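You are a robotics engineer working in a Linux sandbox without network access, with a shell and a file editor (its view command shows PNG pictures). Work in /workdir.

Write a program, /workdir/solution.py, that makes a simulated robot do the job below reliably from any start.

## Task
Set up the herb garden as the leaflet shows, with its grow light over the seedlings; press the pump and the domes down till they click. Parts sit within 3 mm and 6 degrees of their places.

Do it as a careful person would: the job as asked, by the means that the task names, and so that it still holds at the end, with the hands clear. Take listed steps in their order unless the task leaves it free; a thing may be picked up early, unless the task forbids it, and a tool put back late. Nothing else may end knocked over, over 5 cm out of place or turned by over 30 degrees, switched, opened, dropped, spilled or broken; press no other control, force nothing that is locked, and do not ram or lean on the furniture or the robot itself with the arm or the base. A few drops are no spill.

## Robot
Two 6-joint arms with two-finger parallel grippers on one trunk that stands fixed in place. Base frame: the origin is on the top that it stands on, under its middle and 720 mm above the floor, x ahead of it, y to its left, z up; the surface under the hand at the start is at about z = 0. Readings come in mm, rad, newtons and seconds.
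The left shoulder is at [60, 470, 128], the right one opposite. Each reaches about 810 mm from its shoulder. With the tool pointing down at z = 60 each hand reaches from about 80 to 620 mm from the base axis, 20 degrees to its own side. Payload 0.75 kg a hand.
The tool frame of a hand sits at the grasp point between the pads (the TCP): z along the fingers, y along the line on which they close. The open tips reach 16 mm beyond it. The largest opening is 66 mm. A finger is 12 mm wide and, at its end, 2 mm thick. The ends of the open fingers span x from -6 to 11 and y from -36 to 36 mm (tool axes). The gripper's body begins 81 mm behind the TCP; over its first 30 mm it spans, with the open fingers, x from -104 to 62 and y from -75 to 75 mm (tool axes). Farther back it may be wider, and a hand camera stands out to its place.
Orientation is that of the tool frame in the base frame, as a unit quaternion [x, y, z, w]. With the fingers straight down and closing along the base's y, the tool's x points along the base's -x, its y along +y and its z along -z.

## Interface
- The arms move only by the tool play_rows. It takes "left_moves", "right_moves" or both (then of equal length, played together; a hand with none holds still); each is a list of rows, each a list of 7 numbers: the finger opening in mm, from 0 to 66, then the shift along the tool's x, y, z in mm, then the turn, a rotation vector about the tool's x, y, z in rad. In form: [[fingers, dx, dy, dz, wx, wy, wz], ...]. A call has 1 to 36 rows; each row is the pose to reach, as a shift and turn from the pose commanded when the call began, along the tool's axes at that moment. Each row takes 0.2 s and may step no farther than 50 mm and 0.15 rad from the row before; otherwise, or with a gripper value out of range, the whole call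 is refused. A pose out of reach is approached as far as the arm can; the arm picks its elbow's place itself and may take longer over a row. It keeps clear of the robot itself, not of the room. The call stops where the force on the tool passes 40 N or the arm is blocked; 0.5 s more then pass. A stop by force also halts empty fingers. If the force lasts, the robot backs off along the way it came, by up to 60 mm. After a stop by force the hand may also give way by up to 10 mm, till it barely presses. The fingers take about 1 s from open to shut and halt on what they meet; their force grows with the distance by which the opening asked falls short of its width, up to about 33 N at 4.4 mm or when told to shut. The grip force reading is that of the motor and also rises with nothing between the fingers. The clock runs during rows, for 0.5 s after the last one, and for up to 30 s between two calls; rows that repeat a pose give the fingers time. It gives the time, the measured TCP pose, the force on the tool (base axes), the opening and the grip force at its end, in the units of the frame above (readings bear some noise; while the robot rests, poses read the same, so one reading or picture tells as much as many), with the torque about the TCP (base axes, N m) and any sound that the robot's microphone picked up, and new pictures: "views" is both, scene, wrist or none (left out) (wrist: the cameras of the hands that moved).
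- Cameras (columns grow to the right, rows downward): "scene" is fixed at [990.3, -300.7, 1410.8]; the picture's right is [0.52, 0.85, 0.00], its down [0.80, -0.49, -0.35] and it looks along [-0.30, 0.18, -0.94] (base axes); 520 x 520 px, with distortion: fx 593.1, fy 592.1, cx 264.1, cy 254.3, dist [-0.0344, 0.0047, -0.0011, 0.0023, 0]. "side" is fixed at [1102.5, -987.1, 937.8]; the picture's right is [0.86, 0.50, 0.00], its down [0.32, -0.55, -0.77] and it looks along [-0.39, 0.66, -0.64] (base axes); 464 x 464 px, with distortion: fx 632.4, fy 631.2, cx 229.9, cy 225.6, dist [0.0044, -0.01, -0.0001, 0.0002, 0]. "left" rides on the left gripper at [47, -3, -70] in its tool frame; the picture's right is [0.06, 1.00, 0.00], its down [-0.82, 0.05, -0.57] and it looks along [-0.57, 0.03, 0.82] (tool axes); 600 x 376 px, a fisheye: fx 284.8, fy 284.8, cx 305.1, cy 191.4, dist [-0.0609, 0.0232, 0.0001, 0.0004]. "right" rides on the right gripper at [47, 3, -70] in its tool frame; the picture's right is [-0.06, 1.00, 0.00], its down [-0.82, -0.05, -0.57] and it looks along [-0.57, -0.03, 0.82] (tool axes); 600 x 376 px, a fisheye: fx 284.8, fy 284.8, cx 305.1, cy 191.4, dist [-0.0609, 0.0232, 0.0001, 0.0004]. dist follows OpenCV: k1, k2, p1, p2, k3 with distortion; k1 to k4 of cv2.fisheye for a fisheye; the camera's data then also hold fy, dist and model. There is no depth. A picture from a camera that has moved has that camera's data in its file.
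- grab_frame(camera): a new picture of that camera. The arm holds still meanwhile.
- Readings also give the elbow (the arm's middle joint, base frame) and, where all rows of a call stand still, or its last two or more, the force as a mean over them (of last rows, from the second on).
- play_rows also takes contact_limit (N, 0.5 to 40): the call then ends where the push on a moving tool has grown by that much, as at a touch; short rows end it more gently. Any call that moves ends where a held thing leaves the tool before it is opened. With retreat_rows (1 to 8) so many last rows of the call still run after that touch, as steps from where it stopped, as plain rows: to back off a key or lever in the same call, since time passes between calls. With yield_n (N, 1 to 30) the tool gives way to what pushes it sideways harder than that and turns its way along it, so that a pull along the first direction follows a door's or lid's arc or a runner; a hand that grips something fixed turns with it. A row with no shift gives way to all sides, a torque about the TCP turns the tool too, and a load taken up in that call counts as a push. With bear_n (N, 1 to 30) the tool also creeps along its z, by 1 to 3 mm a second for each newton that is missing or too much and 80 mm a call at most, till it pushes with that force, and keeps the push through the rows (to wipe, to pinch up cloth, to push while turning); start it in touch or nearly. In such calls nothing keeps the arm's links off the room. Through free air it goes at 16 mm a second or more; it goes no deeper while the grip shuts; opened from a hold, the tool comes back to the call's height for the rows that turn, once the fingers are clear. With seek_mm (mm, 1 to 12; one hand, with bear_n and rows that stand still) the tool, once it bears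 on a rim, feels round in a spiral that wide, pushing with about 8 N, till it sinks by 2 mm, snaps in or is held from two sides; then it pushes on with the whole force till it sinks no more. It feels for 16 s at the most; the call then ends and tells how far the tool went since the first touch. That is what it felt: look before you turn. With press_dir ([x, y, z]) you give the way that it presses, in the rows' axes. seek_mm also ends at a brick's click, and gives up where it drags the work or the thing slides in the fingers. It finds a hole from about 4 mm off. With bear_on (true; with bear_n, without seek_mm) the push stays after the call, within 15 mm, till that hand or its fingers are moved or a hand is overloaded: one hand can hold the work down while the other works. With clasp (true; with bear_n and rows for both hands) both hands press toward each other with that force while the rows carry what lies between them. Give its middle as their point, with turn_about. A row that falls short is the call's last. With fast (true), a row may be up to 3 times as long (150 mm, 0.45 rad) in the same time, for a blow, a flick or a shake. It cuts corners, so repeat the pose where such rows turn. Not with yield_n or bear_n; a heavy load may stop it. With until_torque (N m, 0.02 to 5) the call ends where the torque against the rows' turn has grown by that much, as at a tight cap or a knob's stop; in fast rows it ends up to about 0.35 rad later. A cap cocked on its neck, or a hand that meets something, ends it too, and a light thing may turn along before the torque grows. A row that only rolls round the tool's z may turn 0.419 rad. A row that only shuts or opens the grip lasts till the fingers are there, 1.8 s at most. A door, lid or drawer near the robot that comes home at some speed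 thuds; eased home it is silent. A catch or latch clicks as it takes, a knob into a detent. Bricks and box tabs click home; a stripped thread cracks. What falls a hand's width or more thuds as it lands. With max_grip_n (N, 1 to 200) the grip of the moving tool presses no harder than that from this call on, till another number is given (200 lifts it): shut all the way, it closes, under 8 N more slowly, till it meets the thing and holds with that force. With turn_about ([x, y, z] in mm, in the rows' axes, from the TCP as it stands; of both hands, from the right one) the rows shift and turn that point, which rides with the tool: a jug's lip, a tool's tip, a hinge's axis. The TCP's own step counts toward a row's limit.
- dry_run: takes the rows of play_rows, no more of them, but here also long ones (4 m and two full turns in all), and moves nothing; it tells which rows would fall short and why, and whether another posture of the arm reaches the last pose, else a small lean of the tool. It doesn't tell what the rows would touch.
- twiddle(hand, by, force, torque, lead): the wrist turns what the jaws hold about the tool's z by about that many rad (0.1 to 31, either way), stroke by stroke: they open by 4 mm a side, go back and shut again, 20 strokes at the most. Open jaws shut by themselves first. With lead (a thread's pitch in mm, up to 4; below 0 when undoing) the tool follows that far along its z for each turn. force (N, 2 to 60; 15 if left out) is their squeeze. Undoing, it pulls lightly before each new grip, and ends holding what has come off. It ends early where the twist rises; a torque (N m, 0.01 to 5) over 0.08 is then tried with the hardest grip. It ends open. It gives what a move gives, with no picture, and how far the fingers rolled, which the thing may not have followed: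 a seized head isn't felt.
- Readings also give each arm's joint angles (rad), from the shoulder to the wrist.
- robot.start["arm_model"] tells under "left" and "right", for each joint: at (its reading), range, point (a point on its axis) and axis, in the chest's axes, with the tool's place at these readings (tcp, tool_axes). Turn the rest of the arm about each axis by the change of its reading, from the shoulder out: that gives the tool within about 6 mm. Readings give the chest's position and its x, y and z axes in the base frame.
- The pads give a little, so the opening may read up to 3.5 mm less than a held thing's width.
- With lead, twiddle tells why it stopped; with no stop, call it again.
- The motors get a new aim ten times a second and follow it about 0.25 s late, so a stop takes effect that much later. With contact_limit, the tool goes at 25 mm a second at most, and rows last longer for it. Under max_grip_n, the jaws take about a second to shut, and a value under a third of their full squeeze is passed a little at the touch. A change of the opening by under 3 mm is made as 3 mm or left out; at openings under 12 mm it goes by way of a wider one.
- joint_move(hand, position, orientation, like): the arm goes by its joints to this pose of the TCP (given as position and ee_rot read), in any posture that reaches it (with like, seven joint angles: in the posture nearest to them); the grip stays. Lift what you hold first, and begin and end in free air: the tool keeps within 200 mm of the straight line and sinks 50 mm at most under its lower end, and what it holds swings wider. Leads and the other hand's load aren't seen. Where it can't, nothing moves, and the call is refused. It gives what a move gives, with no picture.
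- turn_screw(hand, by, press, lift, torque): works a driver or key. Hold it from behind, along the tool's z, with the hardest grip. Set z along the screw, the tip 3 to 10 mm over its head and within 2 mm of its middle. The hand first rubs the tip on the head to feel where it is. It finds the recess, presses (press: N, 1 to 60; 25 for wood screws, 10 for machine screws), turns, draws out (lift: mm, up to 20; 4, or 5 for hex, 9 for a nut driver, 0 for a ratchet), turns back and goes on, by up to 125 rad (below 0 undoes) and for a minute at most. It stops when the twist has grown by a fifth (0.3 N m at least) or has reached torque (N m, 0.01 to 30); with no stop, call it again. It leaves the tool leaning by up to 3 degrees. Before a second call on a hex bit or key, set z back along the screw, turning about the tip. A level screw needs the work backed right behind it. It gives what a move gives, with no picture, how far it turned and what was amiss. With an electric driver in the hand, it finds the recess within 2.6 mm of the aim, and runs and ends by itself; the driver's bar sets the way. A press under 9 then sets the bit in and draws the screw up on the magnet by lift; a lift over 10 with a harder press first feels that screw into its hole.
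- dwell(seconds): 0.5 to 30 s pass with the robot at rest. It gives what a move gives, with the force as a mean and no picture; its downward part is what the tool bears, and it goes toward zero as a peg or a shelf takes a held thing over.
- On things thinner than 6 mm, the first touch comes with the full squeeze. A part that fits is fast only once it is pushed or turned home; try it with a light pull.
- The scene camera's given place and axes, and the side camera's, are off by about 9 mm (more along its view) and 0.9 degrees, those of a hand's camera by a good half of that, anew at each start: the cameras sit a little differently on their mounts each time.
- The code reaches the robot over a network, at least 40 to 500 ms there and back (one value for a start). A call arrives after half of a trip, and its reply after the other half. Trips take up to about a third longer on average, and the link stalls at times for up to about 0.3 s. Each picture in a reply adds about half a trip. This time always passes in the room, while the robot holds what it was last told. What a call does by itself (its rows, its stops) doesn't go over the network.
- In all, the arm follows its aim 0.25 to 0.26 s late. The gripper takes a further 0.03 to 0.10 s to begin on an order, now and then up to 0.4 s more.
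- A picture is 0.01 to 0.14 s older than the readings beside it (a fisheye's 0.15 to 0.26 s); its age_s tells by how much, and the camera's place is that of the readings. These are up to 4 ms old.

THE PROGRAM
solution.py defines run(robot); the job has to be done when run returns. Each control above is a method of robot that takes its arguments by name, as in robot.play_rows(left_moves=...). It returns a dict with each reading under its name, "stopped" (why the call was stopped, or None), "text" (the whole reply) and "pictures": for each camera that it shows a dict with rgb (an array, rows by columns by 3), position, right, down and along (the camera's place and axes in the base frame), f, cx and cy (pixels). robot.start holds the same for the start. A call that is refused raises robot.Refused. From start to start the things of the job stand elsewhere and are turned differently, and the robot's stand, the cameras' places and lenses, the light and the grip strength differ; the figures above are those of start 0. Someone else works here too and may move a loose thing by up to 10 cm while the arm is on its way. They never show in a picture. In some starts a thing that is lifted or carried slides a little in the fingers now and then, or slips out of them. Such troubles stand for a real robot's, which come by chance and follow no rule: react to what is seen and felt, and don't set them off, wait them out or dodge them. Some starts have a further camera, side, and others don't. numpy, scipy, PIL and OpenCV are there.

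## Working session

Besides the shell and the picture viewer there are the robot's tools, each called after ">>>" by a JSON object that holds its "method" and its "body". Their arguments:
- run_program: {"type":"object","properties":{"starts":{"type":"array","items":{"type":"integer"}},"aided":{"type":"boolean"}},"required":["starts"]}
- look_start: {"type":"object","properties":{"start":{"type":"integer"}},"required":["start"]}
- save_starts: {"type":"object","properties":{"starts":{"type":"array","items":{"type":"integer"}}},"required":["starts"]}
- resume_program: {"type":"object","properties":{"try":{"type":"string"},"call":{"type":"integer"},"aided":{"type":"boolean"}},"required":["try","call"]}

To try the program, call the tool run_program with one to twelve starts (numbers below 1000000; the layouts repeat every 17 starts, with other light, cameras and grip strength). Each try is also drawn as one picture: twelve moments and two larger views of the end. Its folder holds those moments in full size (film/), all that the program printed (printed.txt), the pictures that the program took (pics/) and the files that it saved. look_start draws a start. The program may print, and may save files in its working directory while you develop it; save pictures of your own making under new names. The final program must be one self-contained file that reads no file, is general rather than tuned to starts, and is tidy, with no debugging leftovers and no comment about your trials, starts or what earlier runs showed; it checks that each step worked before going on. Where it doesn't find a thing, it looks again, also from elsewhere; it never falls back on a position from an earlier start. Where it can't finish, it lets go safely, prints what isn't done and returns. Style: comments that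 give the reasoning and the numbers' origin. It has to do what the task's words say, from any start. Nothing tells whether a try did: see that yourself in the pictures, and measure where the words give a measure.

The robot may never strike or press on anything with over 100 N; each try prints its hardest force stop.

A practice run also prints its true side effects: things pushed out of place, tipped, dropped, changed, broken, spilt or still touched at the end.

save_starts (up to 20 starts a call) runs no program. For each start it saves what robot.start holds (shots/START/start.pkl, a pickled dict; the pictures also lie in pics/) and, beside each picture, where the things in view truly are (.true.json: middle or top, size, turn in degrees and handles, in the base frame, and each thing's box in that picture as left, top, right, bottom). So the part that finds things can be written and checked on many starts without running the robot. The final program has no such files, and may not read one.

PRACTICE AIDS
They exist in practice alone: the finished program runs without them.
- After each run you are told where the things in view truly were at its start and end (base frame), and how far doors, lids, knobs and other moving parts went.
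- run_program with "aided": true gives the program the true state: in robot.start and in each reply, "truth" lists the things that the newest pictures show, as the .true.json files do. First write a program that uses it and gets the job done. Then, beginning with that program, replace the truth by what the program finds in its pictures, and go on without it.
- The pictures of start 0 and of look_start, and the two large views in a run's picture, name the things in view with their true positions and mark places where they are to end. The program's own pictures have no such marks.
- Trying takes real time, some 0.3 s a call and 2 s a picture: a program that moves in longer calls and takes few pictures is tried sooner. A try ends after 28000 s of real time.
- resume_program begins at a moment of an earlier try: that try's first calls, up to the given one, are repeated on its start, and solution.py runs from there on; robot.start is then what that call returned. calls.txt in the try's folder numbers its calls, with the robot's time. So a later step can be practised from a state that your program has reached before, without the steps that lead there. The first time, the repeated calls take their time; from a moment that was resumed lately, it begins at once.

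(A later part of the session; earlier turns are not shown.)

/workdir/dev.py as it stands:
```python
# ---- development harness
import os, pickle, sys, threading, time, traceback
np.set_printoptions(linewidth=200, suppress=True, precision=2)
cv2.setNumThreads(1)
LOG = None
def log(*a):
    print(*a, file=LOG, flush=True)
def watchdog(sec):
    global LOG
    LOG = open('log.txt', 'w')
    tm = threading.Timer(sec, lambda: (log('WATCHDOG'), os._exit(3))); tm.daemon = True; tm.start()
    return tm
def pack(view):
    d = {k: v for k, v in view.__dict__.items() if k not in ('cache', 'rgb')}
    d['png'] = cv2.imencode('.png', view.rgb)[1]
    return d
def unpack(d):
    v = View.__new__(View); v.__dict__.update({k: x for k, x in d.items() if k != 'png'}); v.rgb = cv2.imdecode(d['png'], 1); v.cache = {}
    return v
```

View /workdir/view/a.png

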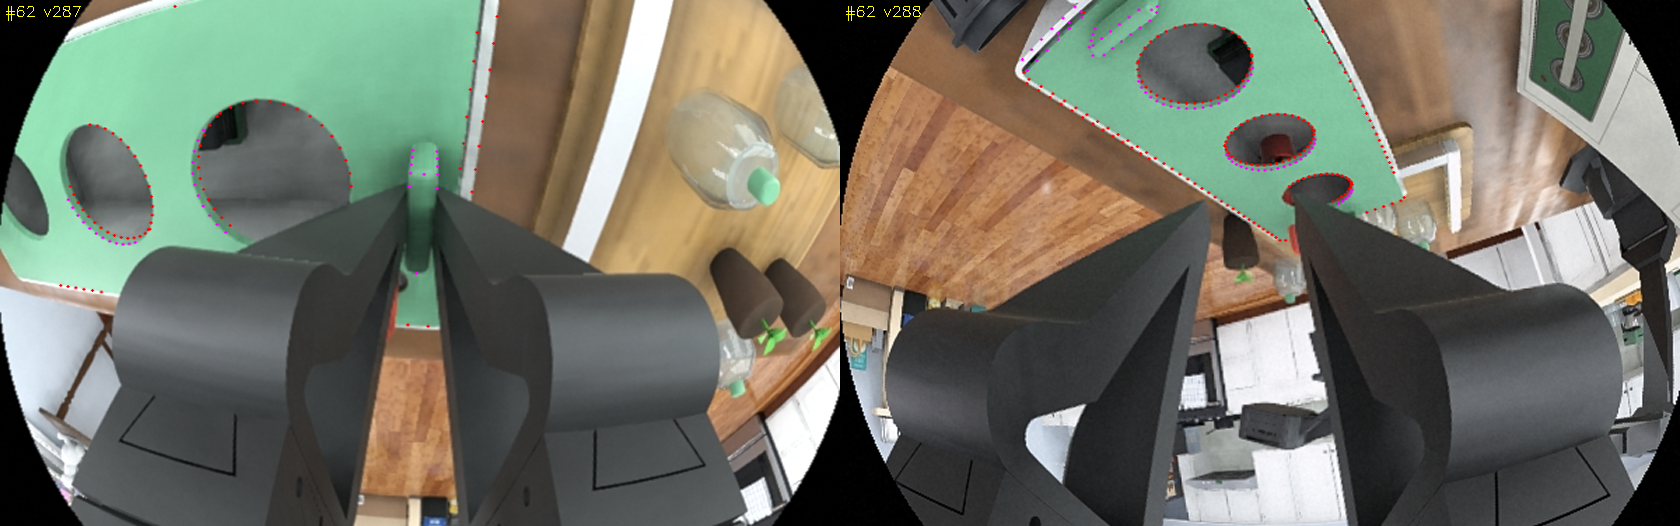

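```bash
cd /workdir && wc -l src/* dev.py e5.py && cat src/10_* src/20_* src/30_*
```

```text
   170 src/10_geometry.py
    66 src/20_camera.py
   134 src/30_calibration.py
   170 src/40_arm.py
   158 src/50_shapes.py
   121 src/55_parts.py
   217 src/60_vision.py
   164 src/65_search.py
   362 src/70_planning.py
   250 src/80_survey.py
   379 src/90_job.py
    19 dev.py
   134 e5.py
  2344 total
"""Set up the herb garden as its leaflet shows.

Units are mm, radians and newtons; poses are 4 x 4 matrices in the base frame.
"""
import contextlib
import functools
import itertools
import re
import types

import cv2
import numpy as np
from scipy.spatial import ConvexHull
from scipy.spatial.transform import Rotation

DEG = np.pi / 180
X, Y, Z = np.eye(3)


class Trouble(Exception):
    """A step did not work out; the text says which."""


class Stopped(Trouble):
    """The robot ended a move early."""


class Unreachable(Trouble):
    """A pose is beyond the arm."""


class Misfit(Trouble):
    """A part doesn't go in as it is held."""


class Lost(Trouble):
    """A thing is nowhere to be seen."""


# ---------------------------------------------------------------- geometry

def rot_x(a):
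    c, s = np.cos(a), np.sin(a)
    return np.array([[1.0, 0, 0], [0, c, -s], [0, s, c]])


def rot_y(a):
    c, s = np.cos(a), np.sin(a)
    return np.array([[c, 0, s], [0, 1.0, 0], [-s, 0, c]])


def rot_z(a):
    c, s = np.cos(a), np.sin(a)
    return np.array([[c, -s, 0], [s, c, 0], [0, 0, 1.0]])


def turn(vector):
    """The rotation matrix of a rotation vector."""
    return cv2.Rodrigues(np.array(vector, float))[0]


def turn_of(matrix):
    """The rotation vector of a rotation matrix."""
    return Rotation.from_matrix(matrix).as_rotvec()


def pose(place=(0, 0, 0), axes=None):
    result = np.eye(4)
    result[:3, 3] = place
    if axes is not None:
        result[:3, :3] = axes
    return result


def inverse(frame):
    return pose(-frame[:3, :3].T @ frame[:3, 3], frame[:3, :3].T)


def apply(frame, points):
    return np.asarray(points, float) @ frame[:3, :3].T + frame[:3, 3]


def local(frame, points):
    return (np.asarray(points, float) - frame[:3, 3]) @ frame[:3, :3]


def shifted(frame, shift):
    return pose(frame[:3, 3] + shift, frame[:3, :3])


def twisted(frame, twist):
    """The frame turned about its own origin by twist[:3] and moved by twist[3:] (base axes)."""
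    return pose(frame[:3, 3] + twist[3:], turn(twist[:3]) @ frame[:3, :3])


def twist_to(start, goal):
    return np.r_[turn_of(goal[:3, :3] @ start[:3, :3].T), goal[:3, 3] - start[:3, 3]]


def norm(vectors):
    return np.sqrt(np.sum(np.square(vectors), axis=-1))


def unit(vectors):
    vectors = np.asarray(vectors, float)
    return vectors / (norm(vectors)[..., None] + 1e-12)


def angle_between(a, b):
    return np.arccos(np.clip(np.sum(unit(a) * unit(b), axis=-1), -1, 1))


def cross_matrix(v):
    zero = np.zeros(v.shape[:-1])
    x, y, z = v[..., 0], v[..., 1], v[..., 2]
    return np.stack([zero, -z, y, z, zero, -x, -y, x, zero], -1).reshape(v.shape + (3,))


def hand_axes(heading, lean, roll=0.0):
    """Tool axes with the fingers leaning from straight down toward the heading."""
    return rot_z(heading) @ rot_y(np.pi - lean) @ rot_z(roll)


# -------------------------------------------------------------- kinematics
# Link lengths and joint ranges are those of robot.start["arm_model"]. The six angles used here
# are waist, shoulder, elbow, forearm roll, wrist pitch and wrist roll; the left arm reports
# waist and rolls with the opposite sign.

SIDES = ("left", "right")
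SHOULDER = {"left": np.array([60.0, 470, 128]), "right": np.array([60.0, -470, 128])}
UPPER_ARM = np.array([59.55, 0, 300])
UPPER_LENGTH, FOREARM, HAND = norm(UPPER_ARM), 300.0, 200.0
CRANK = np.arctan2(UPPER_ARM[0], UPPER_ARM[2])
JOINT_LOW = np.array([-3.05, -1.81, 0.03, -3.05, -1.83, -3.05])
JOINT_HIGH = np.array([3.05, 1.22, 3.10, 3.05, 2.19, 3.05])


def chain(side, q):
    """The tool's pose, and a point on each joint's axis with that axis."""
    base = SHOULDER[side]
    waist = rot_z(q[0])
    elbow = base + waist @ rot_y(q[1]) @ UPPER_ARM
    forearm = waist @ rot_y(q[1] + q[2])
    wrist = elbow + forearm[:, 2] * FOREARM
    rolled = forearm @ rot_z(q[3])
    tool = rolled @ rot_y(q[4]) @ rot_z(q[5])
    points = np.array([base, base, elbow, elbow, wrist, wrist])
    axes = np.array([Z, waist[:, 1], waist[:, 1], forearm[:, 2], rolled[:, 1], tool[:, 2]])
    return pose(wrist + tool[:, 2] * HAND, tool), points, axes


def forward(side, q):
    return chain(side, q)[0]


def joints_for(side, tools):
    """Joint angles (elbow up, wrist bent down) for one tool pose or a stack; NaN out of reach."""
    axes = tools[..., :3, :3]
    wrist = tools[..., :3, 3] - axes[..., 2] * HAND - SHOULDER[side]
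    cosine = (np.sum(wrist ** 2, -1) - UPPER_LENGTH ** 2 - FOREARM ** 2) / (2 * UPPER_LENGTH * FOREARM)
    bend = np.arccos(np.where(np.abs(cosine) <= 1, cosine, np.nan))
    waist = np.arctan2(wrist[..., 1], wrist[..., 0])
    shoulder = (np.arctan2(norm(wrist[..., :2]), wrist[..., 2]) - CRANK
                - np.arctan2(FOREARM * np.sin(bend), UPPER_LENGTH + FOREARM * np.cos(bend)))
    slope = shoulder + bend + CRANK
    cw, sw, cs, ss = np.cos(waist), np.sin(waist), np.cos(slope), np.sin(slope)
    forearm = np.stack([cw * cs, sw * cs, -ss, -sw, cw, 0 * cw, cw * ss, sw * ss, cs], -1)
    m = forearm.reshape(axes.shape) @ axes
    return np.stack([waist, shoulder, bend + CRANK, np.arctan2(m[..., 1, 2], m[..., 0, 2]),
                     np.arccos(np.clip(m[..., 2, 2], -1, 1)), np.arctan2(m[..., 2, 1], -m[..., 2, 0])], -1)


# ----------------------------------------------------------------- cameras

class View:
    """One picture with its lens and the camera's pose (axes: right, down, along)."""

    def __init__(self, name, picture):
        self.name = name
        self.rgb = picture["rgb"]
        self.focal = np.array([picture["f"], picture.get("fy", picture["f"])])
        self.centre = np.array([picture["cx"], picture["cy"]])
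        self.dist = np.r_[picture.get("dist", []), np.zeros(5)]
        self.fisheye = picture.get("model") == "fisheye"
        axes = np.array([picture["right"], picture["down"], picture["along"]]).T
        self.pose = pose(picture["position"], Rotation.from_matrix(axes).as_matrix())
        self.q = None          # the arm's joint readings
        self.cover = []        # the hands and what they held, which hide things in this picture
        self.cast = np.zeros(2)
        self.cache = {}

    @property
    def place(self):
        return self.pose[:3, 3]

    def _stretch(self, angle):
        k, square = self.dist, angle * angle
        return 1 + square * (k[0] + square * (k[1] + square * (k[2] + square * k[3])))

    def pixels_of(self, seen):
        """Pixels of points given in the camera's axes."""
        if self.fisheye:
            radius = norm(seen[..., :2]) + 1e-9
            angle = np.arctan2(radius, seen[..., 2])
            return seen[..., :2] * (angle * self._stretch(angle) / radius)[..., None] * self.focal + self.centre
        k = self.dist
        depth = np.maximum(seen[..., 2], 1e-6)
        x, y = np.clip(seen[..., 0] / depth, -2, 2), np.clip(seen[..., 1] / depth, -2, 2)
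        square = x * x + y * y
        gain = 1 + square * (k[0] + square * (k[1] + square * k[4]))
        return np.stack([x * gain + 2 * k[2] * x * y + k[3] * (square + 2 * x * x),
                         y * gain + k[2] * (square + 2 * y * y) + 2 * k[3] * x * y], -1) * self.focal + self.centre

    def project(self, points):
        return self.pixels_of(local(self.pose, points))

    def bearings(self, pixels):
        """Unit rays through pixels, in the camera's axes."""
        flat = (np.asarray(pixels, float) - self.centre) / self.focal
        if self.fisheye:
            radius = norm(flat) + 1e-9
            angle = radius
            for _ in range(8):
                angle = radius / self._stretch(angle)
            return np.concatenate([flat * (np.sin(angle) / radius)[..., None], np.cos(angle)[..., None]], -1)
        ray = np.concatenate([flat, np.ones(flat.shape[:-1] + (1,))], -1)
        for _ in range(6):
            ray[..., :2] += flat - (self.pixels_of(ray) - self.centre) / self.focal
        return unit(ray)

    def rays(self, pixels):
        return self.bearings(pixels) @ self.pose[:3, :3].T

    def at_height(self, pixels, height):
        rays = self.rays(pixels)
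        return self.place + rays * ((height - self.place[2]) / rays[..., 2])[..., None]


# ------------------------------------------------------------- calibration
# The joints' zeros are off by a degree or two and a hand camera sits some millimetres off its
# given place, but both stay the same during a run. They are found by bundle adjustment: features
# of the room, seen from many postures, must each stay in one place.

def features(view, free):
    """Bearings and RootSIFT descriptors of the picture's features where the mask is free."""
    grey = cv2.cvtColor(view.rgb, cv2.COLOR_RGB2GRAY)
    keys, codes = cv2.SIFT_create(900, contrastThreshold=0.012).detectAndCompute(grey, free.astype(np.uint8))
    if len(keys) < 2:
        return np.zeros((0, 3)), np.zeros((0, 128), np.float32)
    pixels = np.array([key.pt for key in keys]) - 0.25      # OpenCV's SIFT reports a quarter pixel too far
    return view.bearings(pixels), np.sqrt(codes / codes.sum(1, keepdims=True))


def matches(view_a, found_a, view_b, found_b):
    """Index pairs of features that look alike and fit one motion of the camera."""
    if min(len(found_a[0]), len(found_b[0])) < 15:
        return []
    likeness = found_a[1] @ found_b[1].T
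    a = np.arange(len(likeness))
    b = likeness.argmax(1)
    second, best = np.partition(likeness, -2, axis=1)[:, -2:].T
    keep = (likeness.argmax(0)[b] == a) & (1 - best < 0.6 * (1 - second))
    a, b = a[keep], b[keep]
    ray_a, ray_b = found_a[0][a], found_b[0][b]
    plane = unit(np.cross(view_b.place - view_a.place, ray_a @ view_a.pose[:3, :3].T))
    # The readings are good to some degrees, which bounds how far a match lies off its epipolar plane.
    keep = (np.abs(np.sum(plane * (ray_b @ view_b.pose[:3, :3].T), 1)) < 0.2) & (ray_a[:, 2] > 0.3) & (ray_b[:, 2] > 0.3)
    a, b, ray_a, ray_b = a[keep], b[keep], ray_a[keep], ray_b[keep]
    if len(a) < 12:
        return []
    _, fits = cv2.findEssentialMat(ray_a[:, :2] / ray_a[:, 2:], ray_b[:, :2] / ray_b[:, 2:], np.eye(3),
                                   cv2.RANSAC, 0.99, 0.005, 300)
    if fits is None or np.count_nonzero(fits) < 11:
        return []
    return list(zip(a[fits[:, 0] > 0], b[fits[:, 0] > 0]))


def feature_tracks(views, found):
    """Lists of (view, feature) that show one and the same point."""
    parent = {}

    def root(node):
        while parent.setdefault(node, node) != node:
            node = parent[node]
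        return node

    for i, j in itertools.combinations(range(len(views)), 2):
        if views[i].pose[:3, 2] @ views[j].pose[:3, 2] > 0.3:
            for a, b in matches(views[i], found[i], views[j], found[j]):
                parent[root((i, a))] = root((j, b))
    groups = {}
    for node in list(parent):
        groups.setdefault(root(node), []).append(node)
    return [group for group in groups.values() if len({i for i, _ in group}) == len(group)]


def camera_and_slopes(side, q, mount, error):
    """A hand camera's pose for an arm's twelve errors (joints, mount), and its slopes by them."""
    tool, points, axes = chain(side, q + error[:6])
    camera = tool @ twisted(mount, error[6:])
    slopes = np.zeros((6, 12))
    slopes[:3, :6] = axes.T
    slopes[3:, :6] = np.cross(axes, camera[:3, 3] - points).T
    slopes[:3, 6:9] = slopes[3:, 9:] = tool[:3, :3]
    return camera, slopes


def adjust(views, found, mounts):
    """Each arm's twelve errors, and how unsure they leave a point just ahead of its camera (mm)."""
    tracks = feature_tracks(views, found)
    if len(tracks) < 100:
        raise Trouble("the hand cameras see too little to calibrate the arms")
    n, m = len(views), len(tracks)
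    view_of = np.array([i for track in tracks for i, _ in track])
    point_of = np.array([k for k, track in enumerate(tracks) for _ in track])
    seen = np.array([found[i][0][f] for track in tracks for i, f in track])
    sideways = unit(np.cross(seen, Y))
    across = np.stack([sideways, np.cross(seen, sideways)], 1)
    # A point is a direction and an inverse distance from its first camera, so that far ones are no trouble.
    anchor = np.array([views[track[0][0]].place for track in tracks])
    direction = np.array([views[i].pose[:3, :3] @ found[i][0][f] for (i, f), *_ in tracks])
    nearness = np.full(m, 1 / 1500)
    # Unknowns: both arms' errors, then each picture's own small error from the readings' noise.
    spread = np.r_[np.tile([1.5 * DEG] * 6 + [0.6 * DEG] * 3 + [5] * 3, 2), np.tile([0.06 * DEG] * 3 + [0.3] * 3, n)]
    errors = np.zeros(len(spread))
    for step in range(24):
        tolerance = max(0.9, 20 * 0.78 ** step) / views[0].focal[0]
        cameras, slopes = np.zeros((n, 4, 4)), np.c_[np.zeros((6 * n, 24)), np.eye(6 * n)]
        for i, view in enumerate(views):
            first = 12 * SIDES.index(view.name)
            camera, slopes[6 * i:6 * i + 6, first:first + 12] = camera_and_slopes(
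                view.name, view.q, mounts[view.name], errors[first:first + 12])
            cameras[i] = twisted(camera, errors[24 + 6 * i:30 + 6 * i])
        base = anchor[point_of] - cameras[view_of, :3, 3]
        ray = direction[point_of] + nearness[point_of, None] * base
        by_ray = across @ cameras[view_of, :3, :3].transpose(0, 2, 1) / norm(ray)[:, None, None]
        miss = (by_ray @ ray[:, :, None])[:, :, 0]
        by_end = by_ray - (by_ray @ unit(ray)[:, :, None]) * unit(ray)[:, None, :]
        swing = unit(np.cross(direction, [0.1, 0.2, 1]))
        swings = np.stack([swing, np.cross(direction, swing)], 2)
        root = (2 / tolerance / (1 + (norm(miss) / tolerance) ** 2))[:, None, None]
        by_camera = root * np.concatenate([by_ray @ cross_matrix(ray), -by_end * nearness[point_of, None, None]], 2)
        by_point = root * np.concatenate([by_end @ swings[point_of], by_end @ base[:, :, None]], 2)
        miss = root * miss[:, :, None]
        point_info, point_pull = np.tile(np.diag([10, 10, 1e5]), (m, 1, 1)), np.zeros((m, 3, 1))
        np.add.at(point_info, point_of, by_point.transpose(0, 2, 1) @ by_point)
        np.add.at(point_pull, point_of, by_point.transpose(0, 2, 1) @ miss)
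        info, pull = np.zeros((n, n, 6, 6)), np.zeros((n, 6, 1))
        np.add.at(info, (view_of, view_of), by_camera.transpose(0, 2, 1) @ by_camera)
        np.add.at(pull, view_of, by_camera.transpose(0, 2, 1) @ miss)
        # The points are eliminated (Schur complement), which leaves a small system.
        whiten = np.linalg.inv(np.linalg.cholesky(point_info))
        link = np.zeros((m, n, 3, 6))
        link[point_of, view_of] = whiten[point_of] @ by_point.transpose(0, 2, 1) @ by_camera
        link = link.transpose(0, 2, 1, 3).reshape(3 * m, 6 * n)
        point_pull = (whiten @ point_pull).ravel()
        info = slopes.T @ (info.transpose(0, 2, 1, 3).reshape(6 * n, 6 * n) - link.T @ link) @ slopes + np.diag(spread ** -2.0)
        pull = slopes.T @ (pull.ravel() - link.T @ point_pull) + errors / spread ** 2
        change = -np.linalg.solve(info, pull) * (step >= 2)     # at first the points settle alone
        errors += change
        moved = -(whiten.transpose(0, 2, 1) @ (point_pull + link @ (slopes @ change)).reshape(m, 3, 1))
        direction = unit(direction + (swings @ moved[:, :2])[:, :, 0])
        nearness = np.clip(nearness + moved[:, 2, 0], 1e-5, 1 / 60)
    doubt = np.linalg.inv(info)[:24, :24]
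    unsure = 0.0
    for i in range(n):
        twist = slopes[6 * i:6 * i + 6, :24]
        ahead = twist[3:] - cross_matrix(100 * cameras[i, :3, 2]) @ twist[:3]
        unsure = max(unsure, np.sqrt(np.trace(ahead @ doubt @ ahead.T)))
    return {"left": errors[:12], "right": errors[12:24]}, unsure
```

```bash
cd /workdir && cat src/40_* src/50_* src/55_*
```

```text
# -------------------------------------------------------------------- arms
# A joint is a spring with dry friction: it trails a moving command by a fixed angle, and inside
# that band it creeps toward the command. So each command leads its joint by the band, and comes
# back to the middle at the end. The bands and the sag are measured on this arm, in degrees.

BAND = np.array([0.12, 1.15, 0.45, 0.12, 0.25, 0.1]) * DEG
CREEP_ROWS = np.array([25, 100, 7, 10, 7, 15])                  # the creep's time constants, in rows
STIFFNESS = np.array([160.0, 240, 290, 60, 140, 16]) * 1000     # N mm / rad
OPEN = 66.0


def sag(q):
    """How far the arm's weight holds the joints off their command."""
    reach = UPPER_LENGTH * np.sin(q[1] + CRANK) + FOREARM * np.sin(q[1] + q[2])
    return np.array([0, 0.004 * (reach - 115), 0.45, 0, 0.03, 0]) * DEG


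def line(start, goal, shift, angle=None):
    """Poses on the straight line after start, up to the goal, in steps of at most this shift and angle."""
    twist = twist_to(start, goal)
    count = int(np.ceil(max(norm(twist[3:]) / shift, norm(twist[:3]) / (angle or shift / 300), 1e-9)))
    return np.array([twisted(start, twist * k / count) for k in range(1, count + 1)])


def arm_pieces(side, q, opening):
    """An arm's hand and links as things."""
    tool, points, axes = chain(side, q)
    links = [(points[0], unit(points[2] - points[0])), (points[2], axes[3])]
    return [Thing("hand", tool, hand_shape(round(opening)))] + [
        Thing("link", pose(start, np.c_[np.cross(axes[1], along), axes[1], along]), LINK) for start, along in links]


class Arm:
    """One arm. Its joints (q) and poses are the true ones, as far as it is calibrated."""

    def __init__(self, robot, side):
        self.robot, self.side = robot, side
        self.errors = np.zeros(12)
        self.cast = np.zeros(2)
        self.asked = OPEN
        self.held = None               # the thing in the hand, its pose in the tool's frame and its width
        self.in_hand = None
        self.gripped = None            # its pose in the tool's frame when the fingers closed
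        self.width = 0.0
        self.clicks = 0                # how many were heard while this arm moved
        self.note(robot.start)
        self.mount = inverse(self.tool) @ View(side, robot.start["pictures"][side]).pose
        self.command = self.reading - sag(self.reading)

    def note(self, reply):
        axes = Rotation.from_quat(reply[self.side + "_ee_rot"]).as_matrix()
        mirror = -1 if self.side == "left" else 1
        angles = np.delete(reply[self.side + "_joint angles"], 2) * [mirror, 1, 1, mirror, 1, mirror]
        # Pose and joint angles each bear their own noise, so their mean is the better reading.
        from_pose = joints_for(self.side, pose(reply[self.side + "_position"], axes))
        self.reading = np.where(np.abs(from_pose - angles) < DEG, (from_pose + angles) / 2, angles)
        self.opening = reply[self.side + "_width"]
        self.reply = reply
        if self.held:
            self.held.pose = self.tool @ self.in_hand

    @property
    def q(self):
        return self.reading + self.errors[:6]

    @property
    def tool(self):
        return forward(self.side, self.q)

    @property
    def camera(self):
        """The camera's pose in the tool's frame."""
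        return twisted(self.mount, self.errors[6:])

    def pieces(self):
        return arm_pieces(self.side, self.q, self.opening)

    def locate(self, view):
        tool = forward(self.side, view.q + self.errors[:6])
        view.pose, view.cover[0].pose, view.cast = tool @ self.camera, tool, self.cast

    def send(self, commands, **options):
        """Play these joint commands as rows, within the limits for a row and for a call."""
        poses = [forward(self.side, self.command)]
        for command in commands:
            poses += list(line(poses[-1], forward(self.side, command), 48, 0.144))
        self.command = commands[-1]
        for first in range(1, len(poses), 36):
            rows = [[float(value) for value in (self.asked, *row[:3, 3], *turn_of(row[:3, :3]))]
                    for row in inverse(poses[first - 1]) @ poses[first:first + 36]]
            try:
                self.note(self.robot.play_rows(**{self.side + "_moves": rows}, **options))
                stopped = self.reply["stopped"]
                self.clicks += bool(re.search("heard:.*(snap|click)", self.reply["text"]))
            except self.robot.Refused as refusal:
                stopped = f"a move was refused: {refusal}"
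            if stopped:
                self.command = self.reading - sag(self.reading)
                raise Stopped(stopped)

    def follow(self, path, free=True):
        """Go through these joint angles, one for each row. In free air, what the arm then misses its
        goal by is a load or a slip in the books of its command, and is allowed for from then on."""
        for part in np.array_split(np.asarray(path) - self.errors[:6], 1 + len(path) // 27):
            rest = part - np.array([sag(q) for q in part])
            speed = np.diff(np.vstack([self.reading, part]), axis=0)
            lead = np.clip(speed * CREEP_ROWS * len(part) / (len(part) + 1.5), -BAND, BAND)
            self.send([*(rest + lead), rest[-1] + lead[-1], rest[-1]])
            if free:
                miss = norm(twist_to(forward(self.side, self.reading), forward(self.side, part[-1]))[3:])
                self.command = self.command + (self.reading - part[-1]) * 3 / max(miss, 5)

    def straight(self, goal, step=12, free=True):
        path = joints_for(self.side, line(self.tool, goal, step))
        if np.isnan(path).any() or (path[:, 2] < CRANK + 0.12).any():
            raise Unreachable("a place is out of the arm's reach")
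        self.follow(path, free)

    def rise(self, height):
        """Go up; straight, as far as the arm reaches."""
        try:
            self.straight(shifted(self.tool, height * Z), step=9)
        except Unreachable:
            self.follow(np.linspace(self.q, raised(self.side, self.q, height), int(abs(height) / 9) + 2)[1:])

    def settle(self, goal, within):
        """Move to a pose and correct what the move left over. Each move lands some 0.5 mm aside and
        over 1 mm high or low by chance, so a few tries get all that can be got."""
        for _ in range(4):
            twist = twist_to(self.tool, goal)
            if norm(twist[3:] * [1, 1, 0.4]) < within and norm(twist[:3]) < within / 120:
                return
            self.straight(goal, step=9)
        if norm(twist_to(self.tool, goal)[3:]) > 6:
            raise Trouble("something is in the hand's way")

    def lower(self, goal, stage):
        """Go down to a pose by stages; stop, and tell so, where something holds the hand up. The arm
        gives about 2 mm a newton, so it then bears down with a few newtons."""
        for stop in line(self.tool, goal, stage):
            self.straight(stop, step=5, free=False)
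            if self.tool[2, 3] - stop[2, 3] > 4:
                return False
        return True

    def push(self, q, point, force):
        """Stay at a posture and push with a force (a vector) at a point. Each joint's spring is wound up
        by its share of the force; a command that merely lies deeper would also shove sideways."""
        _, points, axes = chain(self.side, q)
        reading = q - self.errors[:6]
        self.send([reading - sag(reading) + np.sum(axes * np.cross(point - points, force), 1) / STIFFNESS] * 4)

    def relax(self):
        """Stop bearing on anything, so that the hand doesn't jump when the fingers open."""
        self.send([self.reading - sag(self.reading)] * 2)

    def fingers(self, opening, **options):
        """Open or shut the fingers, and wait till they rest."""
        self.asked = float(np.clip(opening, 0, OPEN))
        for _ in range(4):
            before = self.opening
            self.send([self.command] * 2, **options)
            if min(abs(self.opening - before), abs(self.opening - self.asked) - 1) < 0.5:
                return

    def holds(self):
        """Whether the fingers stand as wide as what they should hold; the pads give up to 3.5 mm."""
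        return self.width - min(5.5, 0.8 * self.width) < self.opening < self.width + 4


# ------------------------------------------------------------------ shapes

COLOURS = ["dark", "white", "glass", "peat", "mint", "leaf", "red", "blue", "paper", "metal"]


class Shape:
    """A rigid thing as convex solids, for collisions and for what hides what, and as edges to fit."""

    def __init__(self):
        self.planes = np.zeros((0, 4))      # outward normal and offset of each face, solid by solid
        self.starts = []                    # each solid's first face
        self.colours = []                   # and its colour
        self.corners = np.zeros((0, 3))
        self.skin = np.zeros((0, 3))        # points on the surface, for when the thing is moved
        # For each point on an edge: place, direction, the two faces' normals, the radius of its
        # rounding, colour, the solid that it belongs to, and whether it shows only as an outline.
        self.edges = np.zeros((0, 16))

    def solid(self, corners, colour="dark", pitch=10):
        hull = ConvexHull(corners)
        self.starts.append(len(self.planes))
        self.colours.append(COLOURS.index(colour))
        self.planes = np.vstack([self.planes, np.unique(hull.equations.round(4), axis=0)])
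        self.corners = np.vstack([self.corners, corners])
        points = []
        for a, b, c in hull.points[hull.simplices]:
            count = int(max(norm(b - a), norm(c - a), norm(c - b)) / pitch * 2) + 1
            i, j = np.triu_indices(count + 1)
            points.append(a + np.outer(i, b - a) / count + np.outer(count - j, c - a) / count)
        points = np.vstack([hull.points[hull.vertices], *points])
        self.skin = np.vstack([self.skin, points[np.unique(np.round(points / pitch), axis=0, return_index=True)[1]]])
        return self

    def edge(self, points, direction, normal_a, normal_b, colour, rounding=0.0, smooth=False, owner=None):
        vectors = np.broadcast_arrays(points, direction, normal_a, normal_b)
        rest = [rounding, COLOURS.index(colour), len(self.starts) - 1 if owner is None else owner, smooth]
        self.edges = np.vstack([self.edges, np.c_[np.hstack(vectors), np.tile(rest, (len(points), 1))]])

    def box(self, low, high, colour="dark", rounding=0.0, solid=True, spacing=None, pitch=10):
        ends = np.array([low, high], float)
        if solid:
            self.solid(np.array(list(itertools.product(*ends.T))), colour, pitch)
        for along in range(3) if spacing else ():
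            length = ends[1, along] - ends[0, along]
            count = max(1, round((length - 2 * rounding) / spacing))
            for side_a, side_b in itertools.product((0, 1), repeat=2):
                a, b = (along + 1) % 3, (along + 2) % 3
                normal_a, normal_b = np.eye(3)[a] * (2 * side_a - 1), np.eye(3)[b] * (2 * side_b - 1)
                points = np.zeros((count, 3))
                points[:, along] = ends[0, along] + rounding + (length - 2 * rounding) * (np.arange(count) + 0.5) / count
                points[:, a], points[:, b] = ends[side_a, a], ends[side_b, b]
                self.edge(points - rounding * (normal_a + normal_b), np.eye(3)[along], normal_a, normal_b,
                          colour, rounding, owner=None if solid else -1)
        return self

    def revolved(self, profile, colour, centre=(0, 0), solid=True, rings=None, rounding=0.0, outline=True):
        """A body round an upright axis; the profile lists (radius, height) from the bottom up."""
        profile, centre = np.array(profile, float), np.r_[centre, 0]
        if solid:
            angles = np.arange(12) * np.pi / 6
            self.solid(np.array([centre + [1.02 * r * np.cos(a), 1.02 * r * np.sin(a), z] for r, z in profile for a in angles]), colour)
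        owner = None if solid else -1
        slopes = unit(np.diff(profile, axis=0))
        normals = np.vstack([[0, -1], slopes[:, ::-1] * [1, -1], [0, 1]])

        def spun(vector, angles):
            return np.c_[vector[0] * np.cos(angles), vector[0] * np.sin(angles), np.full(len(angles), vector[1])]

        for k in range(len(profile)) if rings is None else rings:
            count = int(np.clip(2.5 * profile[k, 0], 16, 48))
            angles = np.arange(count) * 2 * np.pi / count
            inset = rounding * (normals[k] + normals[k + 1]) / (1 + normals[k] @ normals[k + 1])
            self.edge(centre + spun(profile[k] - inset, angles), spun([1, 0], angles + np.pi / 2), spun(normals[k], angles),
                      spun(normals[k + 1], angles), colour, rounding, 0 < k < len(profile) - 1, owner)
        angles = np.arange(36) * np.pi / 18
        for k, slope in enumerate(slopes if outline else ()):
            count = round(norm(profile[k + 1] - profile[k]) / 3.5)
            for share in (np.arange(count) + 0.5) / max(count, 1):
                self.edge(centre + spun(profile[k] + share * (profile[k + 1] - profile[k]), angles), spun(slope, angles),
                          spun(normals[k + 1], angles - np.pi / 36), spun(normals[k + 1], angles + np.pi / 36), colour, 0, True, owner)
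        return self

    def round_hole(self, centre, radius, face, colour):
        """The rim of a hole in a face that looks up (1) or down (-1)."""
        count = int(np.clip(2.5 * radius, 16, 40))
        angles = np.arange(count) * 2 * np.pi / count
        out = np.c_[np.cos(angles), np.sin(angles), np.zeros(count)]
        self.edge(centre + radius * out, np.cross(Z, out), -out, face * Z, colour)
        return self

    def walls(self, centre, inner, outer, height, colour, spacing, foot=False):
        """Four walls round a hole, given by their half widths. The rounded corners give no edges, and the
        foot does only where another colour begins."""
        for out in (X, -X, Y, -Y):
            along = np.cross(Z, out)
            near, far, length = np.abs(out[:2]) @ inner, np.abs(out[:2]) @ outer, np.abs(along[:2]) @ inner
            self.solid(np.array([centre + a * out + b * along + c * Z for a in (near, far) for c in (0, height)
                                 for b in (-length - far + near, length + far - near)]), colour)
            count = int(2 * length / spacing)
            row = centre + np.outer((2 * np.arange(count) + 1) / count - 1, along) * (length - 0.4 * spacing)
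            for (reach, side), (level, face) in itertools.product(((near, -out), (far, out)), ((height, Z), (0, -Z))[:1 + foot]):
                self.edge(row + reach * out + level * Z, along, side, face, colour)
        return self

    def distance(self, points):
        """At least how far points lie outside the shape."""
        return np.maximum.reduceat(points @ self.planes[:, :3].T + self.planes[:, 3], self.starts, axis=-1).min(-1)

    def crossings(self, eye, points):
        """Where the lines from the eye (0) through the points (1) enter each solid; inf for a miss."""
        slope = (points - eye) @ self.planes[:, :3].T + 1e-9
        at = -(self.planes[:, :3] @ eye + self.planes[:, 3]) / slope
        enter = np.maximum.reduceat(np.where(slope < 0, at, 0), self.starts, axis=1)
        leave = np.minimum.reduceat(np.where(slope > 0, at, np.inf), self.starts, axis=1)
        return np.where(enter < leave, enter, np.inf)


class Thing:
    """A shape at a pose. It may be a copy, which keeps where its original was at some moment."""

    def __init__(self, kind, frame, shape=None, original=None):
        self.kind, self.pose, self.original = kind, frame, original or self
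        self.shape = shape or SHAPES[kind]
        self.shown = 0          # how many points of its outline the pictures of the last fit could show
        self.support = 0.0      # the share of them that they bore out
        self.supports = []      # the same picture by picture; near 1 where one shows little of it
        self.low, self.high = self.shape.corners.min(0), self.shape.corners.max(0)
        self.middle = (self.low + self.high) / 2
        self.radius = norm(self.shape.corners - self.middle).max()

    @property
    def centre(self):
        return apply(self.pose, self.middle)

    @property
    def corners(self):
        return apply(self.pose, self.shape.corners)

    @property
    def foot(self):
        """The corners of its underside, in its own frame."""
        return self.shape.corners[self.shape.corners[:, 2] < 1]

    def distance(self, points, cap):
        """How far the points lie outside; only distances under the cap are worked out."""
        result = np.full(points.shape[:-1], float(cap))
        own = local(self.pose, points)
        near = ((own > self.low - cap) & (own < self.high + cap)).all(-1)
        if near.any():
            result[near] = np.minimum(self.shape.distance(own[near]), cap)
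        return result

    def in_sight_lines(self, eye, points):
        rays, to_middle = unit(points - eye), self.centre - eye
        along = np.maximum(rays @ to_middle, 0)
        return to_middle @ to_middle - along ** 2 < self.radius ** 2


# ------------------------------------------------------------------- parts
# The sizes are measured from close-up pictures. A part's origin is the middle of its underside as
# it stands in the garden. The tank's x runs from the light's socket toward the float's tube.

RIM, FLOOR, DECK_TOP = 85.0, 6.0, 80.0
SOCKET, TUBE = np.array([-138.5, 0, 0]), np.array([102.8, -32.9, 0])
HOLES = (-68.0, 0.0, 68.0)
LEAFLET_LEAN = 0.55


def tank_shape():
    shape = Shape().box((-122, -55, 0), (122, 55, 2), "white")
    shape.walls(0 * Z, (121.4, 54), (124.8, 57.5), RIM, "white", 7)
    shape.walls(SOCKET, (10.25, 10.25), (14, 14), RIM, "white", 3.5)
    shape.box(SOCKET + [-14, -14, 0], SOCKET + [14, 14, RIM - 8], "white", rounding=0.9, spacing=5.1)
    shape.walls(FLOOR * Z, (21.15, 16.15), (24.3, 19.3), 6, "mint", 3.5, foot=True)
    return shape.revolved([(14.2, FLOOR), (14.2, 28)], "red", TUBE[:2]).round_hole(TUBE + 28 * Z, 11.8, 1, "red")


def deck_shape():
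    shape = Shape().box((-120.3, -53.3, 0), (120.3, 53.3, 3.7), "mint", spacing=7)
    for height, face in ((0, -1), (3.7, 1)):
        shape.round_hole(TUBE + height * Z, 5.6, face, "mint")
        for x in HOLES:
            shape.round_hole(np.array([x, 0, height]), 24.4, face, "mint")
    for x in (111, -111):
        shape.box((x - 2.9, -13.5, 3.7), (x + 2.9, 13.5, 21.8), "mint", rounding=0.9, spacing=3.9, pitch=5)
    return shape


def leaflet_shape():
    """The sheet leans back on its stand; the origin is the middle of its foot."""
    back = unit([-LEAFLET_LEAN, 0, 1])
    face, top = np.cross(Y, back), back * 265 / back[2]
    shape = Shape().solid(np.array([corner + y * Y for corner in (0 * X, top, top * [1, 0, 0]) for y in (-210, 210)]), "paper")
    shape.edge(np.outer(np.arange(-200, 201, 10), Y), Y, face, -Z, "paper")
    for sign in (1, -1):
        shape.edge(np.outer(np.arange(10, 300, 10), back) + sign * 210 * Y, back, face, -face + sign * 0.01 * Y, "paper")
    return shape


SHAPES = {
    "tank": tank_shape(),
    "deck": deck_shape(),
    "leaflet": leaflet_shape(),
    "pump": Shape().box((-20, -15, 0), (20, 15, 23.3), "dark", rounding=2.5, spacing=2.9, pitch=5)
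                   .revolved([(4.2, 23.3), (4.2, 31)], "blue"),
    "float": Shape().revolved([(10.65, 0), (10.65, 17.2)], "white", rounding=1.5)
                    .revolved([(3.85, 17.2), (3.85, 105)], "red", rounding=2.5),
    "pot": Shape().revolved([(16, 0), (23.3, 40)], "dark").revolved([(27.5, 40), (27.5, 43)], "dark")
                  .revolved([(23.2, 43), (23.2, 55)], "dark").round_hole(55 * Z, 20.3, 1, "dark"),
    "seedling": Shape().revolved([(12.9, 0), (19.1, 39), (19.1, 56)], "peat", rounding=1)
                       .revolved([(6, 60), (16, 67), (14, 75)], "leaf", rings=[], outline=False),
    "dome": Shape().revolved([(26.5, 0), (26.5, 30), (18.3, 47.4), (10, 50)], "glass", rings=[0, 1, 2])
                   .revolved([(6.8, 50), (6.8, 61.5)], "mint", rounding=1),
    "light": Shape().box((-9, -9, 0), (9, 9, 197), "metal", spacing=6.1)
                    .box((-8.5, -8.4, 197), (228.5, 8.4, 213), "white", rounding=1.5, spacing=6.1),
}
ROUND = ("float", "pot", "seedling", "dome")

# The ways in which each thing can rest on the table, the usual ones first.
ON_SIDE, OVER = rot_x(-90 * DEG), rot_x(180 * DEG)
RESTS = {
    "tank": [np.eye(3)], "deck": [np.eye(3)], "leaflet": [np.eye(3)],
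    "pump": [np.eye(3), ON_SIDE, rot_y(90 * DEG), rot_x(153 * DEG)],
    "float": [np.eye(3), rot_y(94.5 * DEG)],
    "pot": [np.eye(3), rot_y(76 * DEG), OVER],
    "seedling": [np.eye(3), rot_y(81 * DEG)],
    "dome": [np.eye(3), rot_y(90 * DEG), rot_y(115 * DEG)],
    "light": [ON_SIDE, ON_SIDE.T],
}


def resting(kind, axes, place):
    """The pose in which a thing, so turned, has its middle over a place and its lowest point at its height."""
    corners = SHAPES[kind].corners @ axes.T
    middle = (corners.min(0) + corners.max(0)) / 2
    return pose(place - np.r_[middle[:2], corners[:, 2].min()], axes)


@functools.cache
def hand_shape(opening, whole=True):
    """The two fingers; if whole, also the rail, the camera, the bracket opposite to it and the wrist."""
    shape = Shape()
    sections = ((16, (-4, 9), (0, 2)), (0, (-9, 12), (0.5, 8)), (-42, (-25, 23), (4, 26)),
                (-55, (-30, 28), (5, 27)), (-80, (-24, 24), (5, 27)))
    for sign in (1, -1):
        shape.solid(np.array([[x, sign * (opening / 2 + y), z] for z, xs, ys in sections for x in xs for y in ys]), pitch=7)
    if whole:
        shape.box((-30, -77, -100), (30, 77, -79), pitch=12).box((30, -22, -111), (62, 22, -70), pitch=12)
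        shape.box((-104, -27, -150), (-30, 27, -90), pitch=18).box((-35, -32, -220), (35, 32, -100), pitch=24)
    return shape


LINK = Shape().box((-35, -38, -25), (35, 38, 310), pitch=100)       # the forearm, or the upper arm

# Where a part is taken: the point between the pads, the line on which they close, the width there,
# how far the fingertips go beyond that point, and a cost that puts the better grips first.
GRIPS = {
    "pump": [((0, 0, 18), axis, width, depth, cost + (8 - depth) / 10) for depth in (8, 4) for axis, width, cost in ((Y, 30, 0), (X, 40, 0.2))],
    "float": [((0, 0, 96), Y, 7.7, 8, 0), ((0, 0, 70), Y, 7.7, 6, 0.3), ((0, 0, 10), Y, 21, 4, 0.6)],
    "deck": [((x, 0, 14), X, 5.6, depth, (7 - depth) / 8) for x in (111, -111) for depth in (7, 3.5)],
    "pot": [((0, 0, 41.5), Y, 55, 6, 0)],
    "seedling": [((0, 0, 48), Y, 38.2, 6, 0)],
    "dome": [((0, 0, 57), Y, 13.6, depth, (5 - depth) / 8) for depth in (5, 2.5)] + [((0, 0, 22), Y, 53, 6, 2)],
    "light": [(site, axis, 17, depth, (10 - depth) / 12) for depth in (10, 4.5) for site, axes in
              [((x, 0, 205), (Y, Z)) for x in (30, 60, 90, 130)] + [((0, 0, z), (X, Y)) for z in (80, 115, 145, 175)] for axis in axes],
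}
BALANCE = {"light": np.array([55.0, 0, 150]), "deck": np.zeros(3)}      # the long parts' centres of weight

# For each part: its height in the tank's frame, and the squeeze (N), which is light for the plants and the thin pots.
LEVEL = {"pump": FLOOR, "float": FLOOR, "deck": 76, "pot": 40, "seedling": 43, "dome": 83, "light": FLOOR}
SQUEEZE = {"pump": 200, "float": 20, "deck": 200, "pot": 10, "seedling": 5, "dome": 200, "light": 200}
# The heights over its place at which a part meets a mouth that it has to enter: the deck first meets the
# float's stem and then the rim. From the height CLEAR, a dome also clears the leaves.
MOUTHS = {"pump": (6,), "float": (22,), "deck": (35, 9), "pot": (40,), "seedling": (52,), "dome": (12,), "light": (79,)}
CLEAR = {kind: mouths[0] + 12 for kind, mouths in MOUTHS.items()} | {"dome": 45}
# The deck's top and the pot's brim, in the frame of the part that goes in: fingers stay above them.
GUARD = {"pot": 40, "seedling": 52}
```

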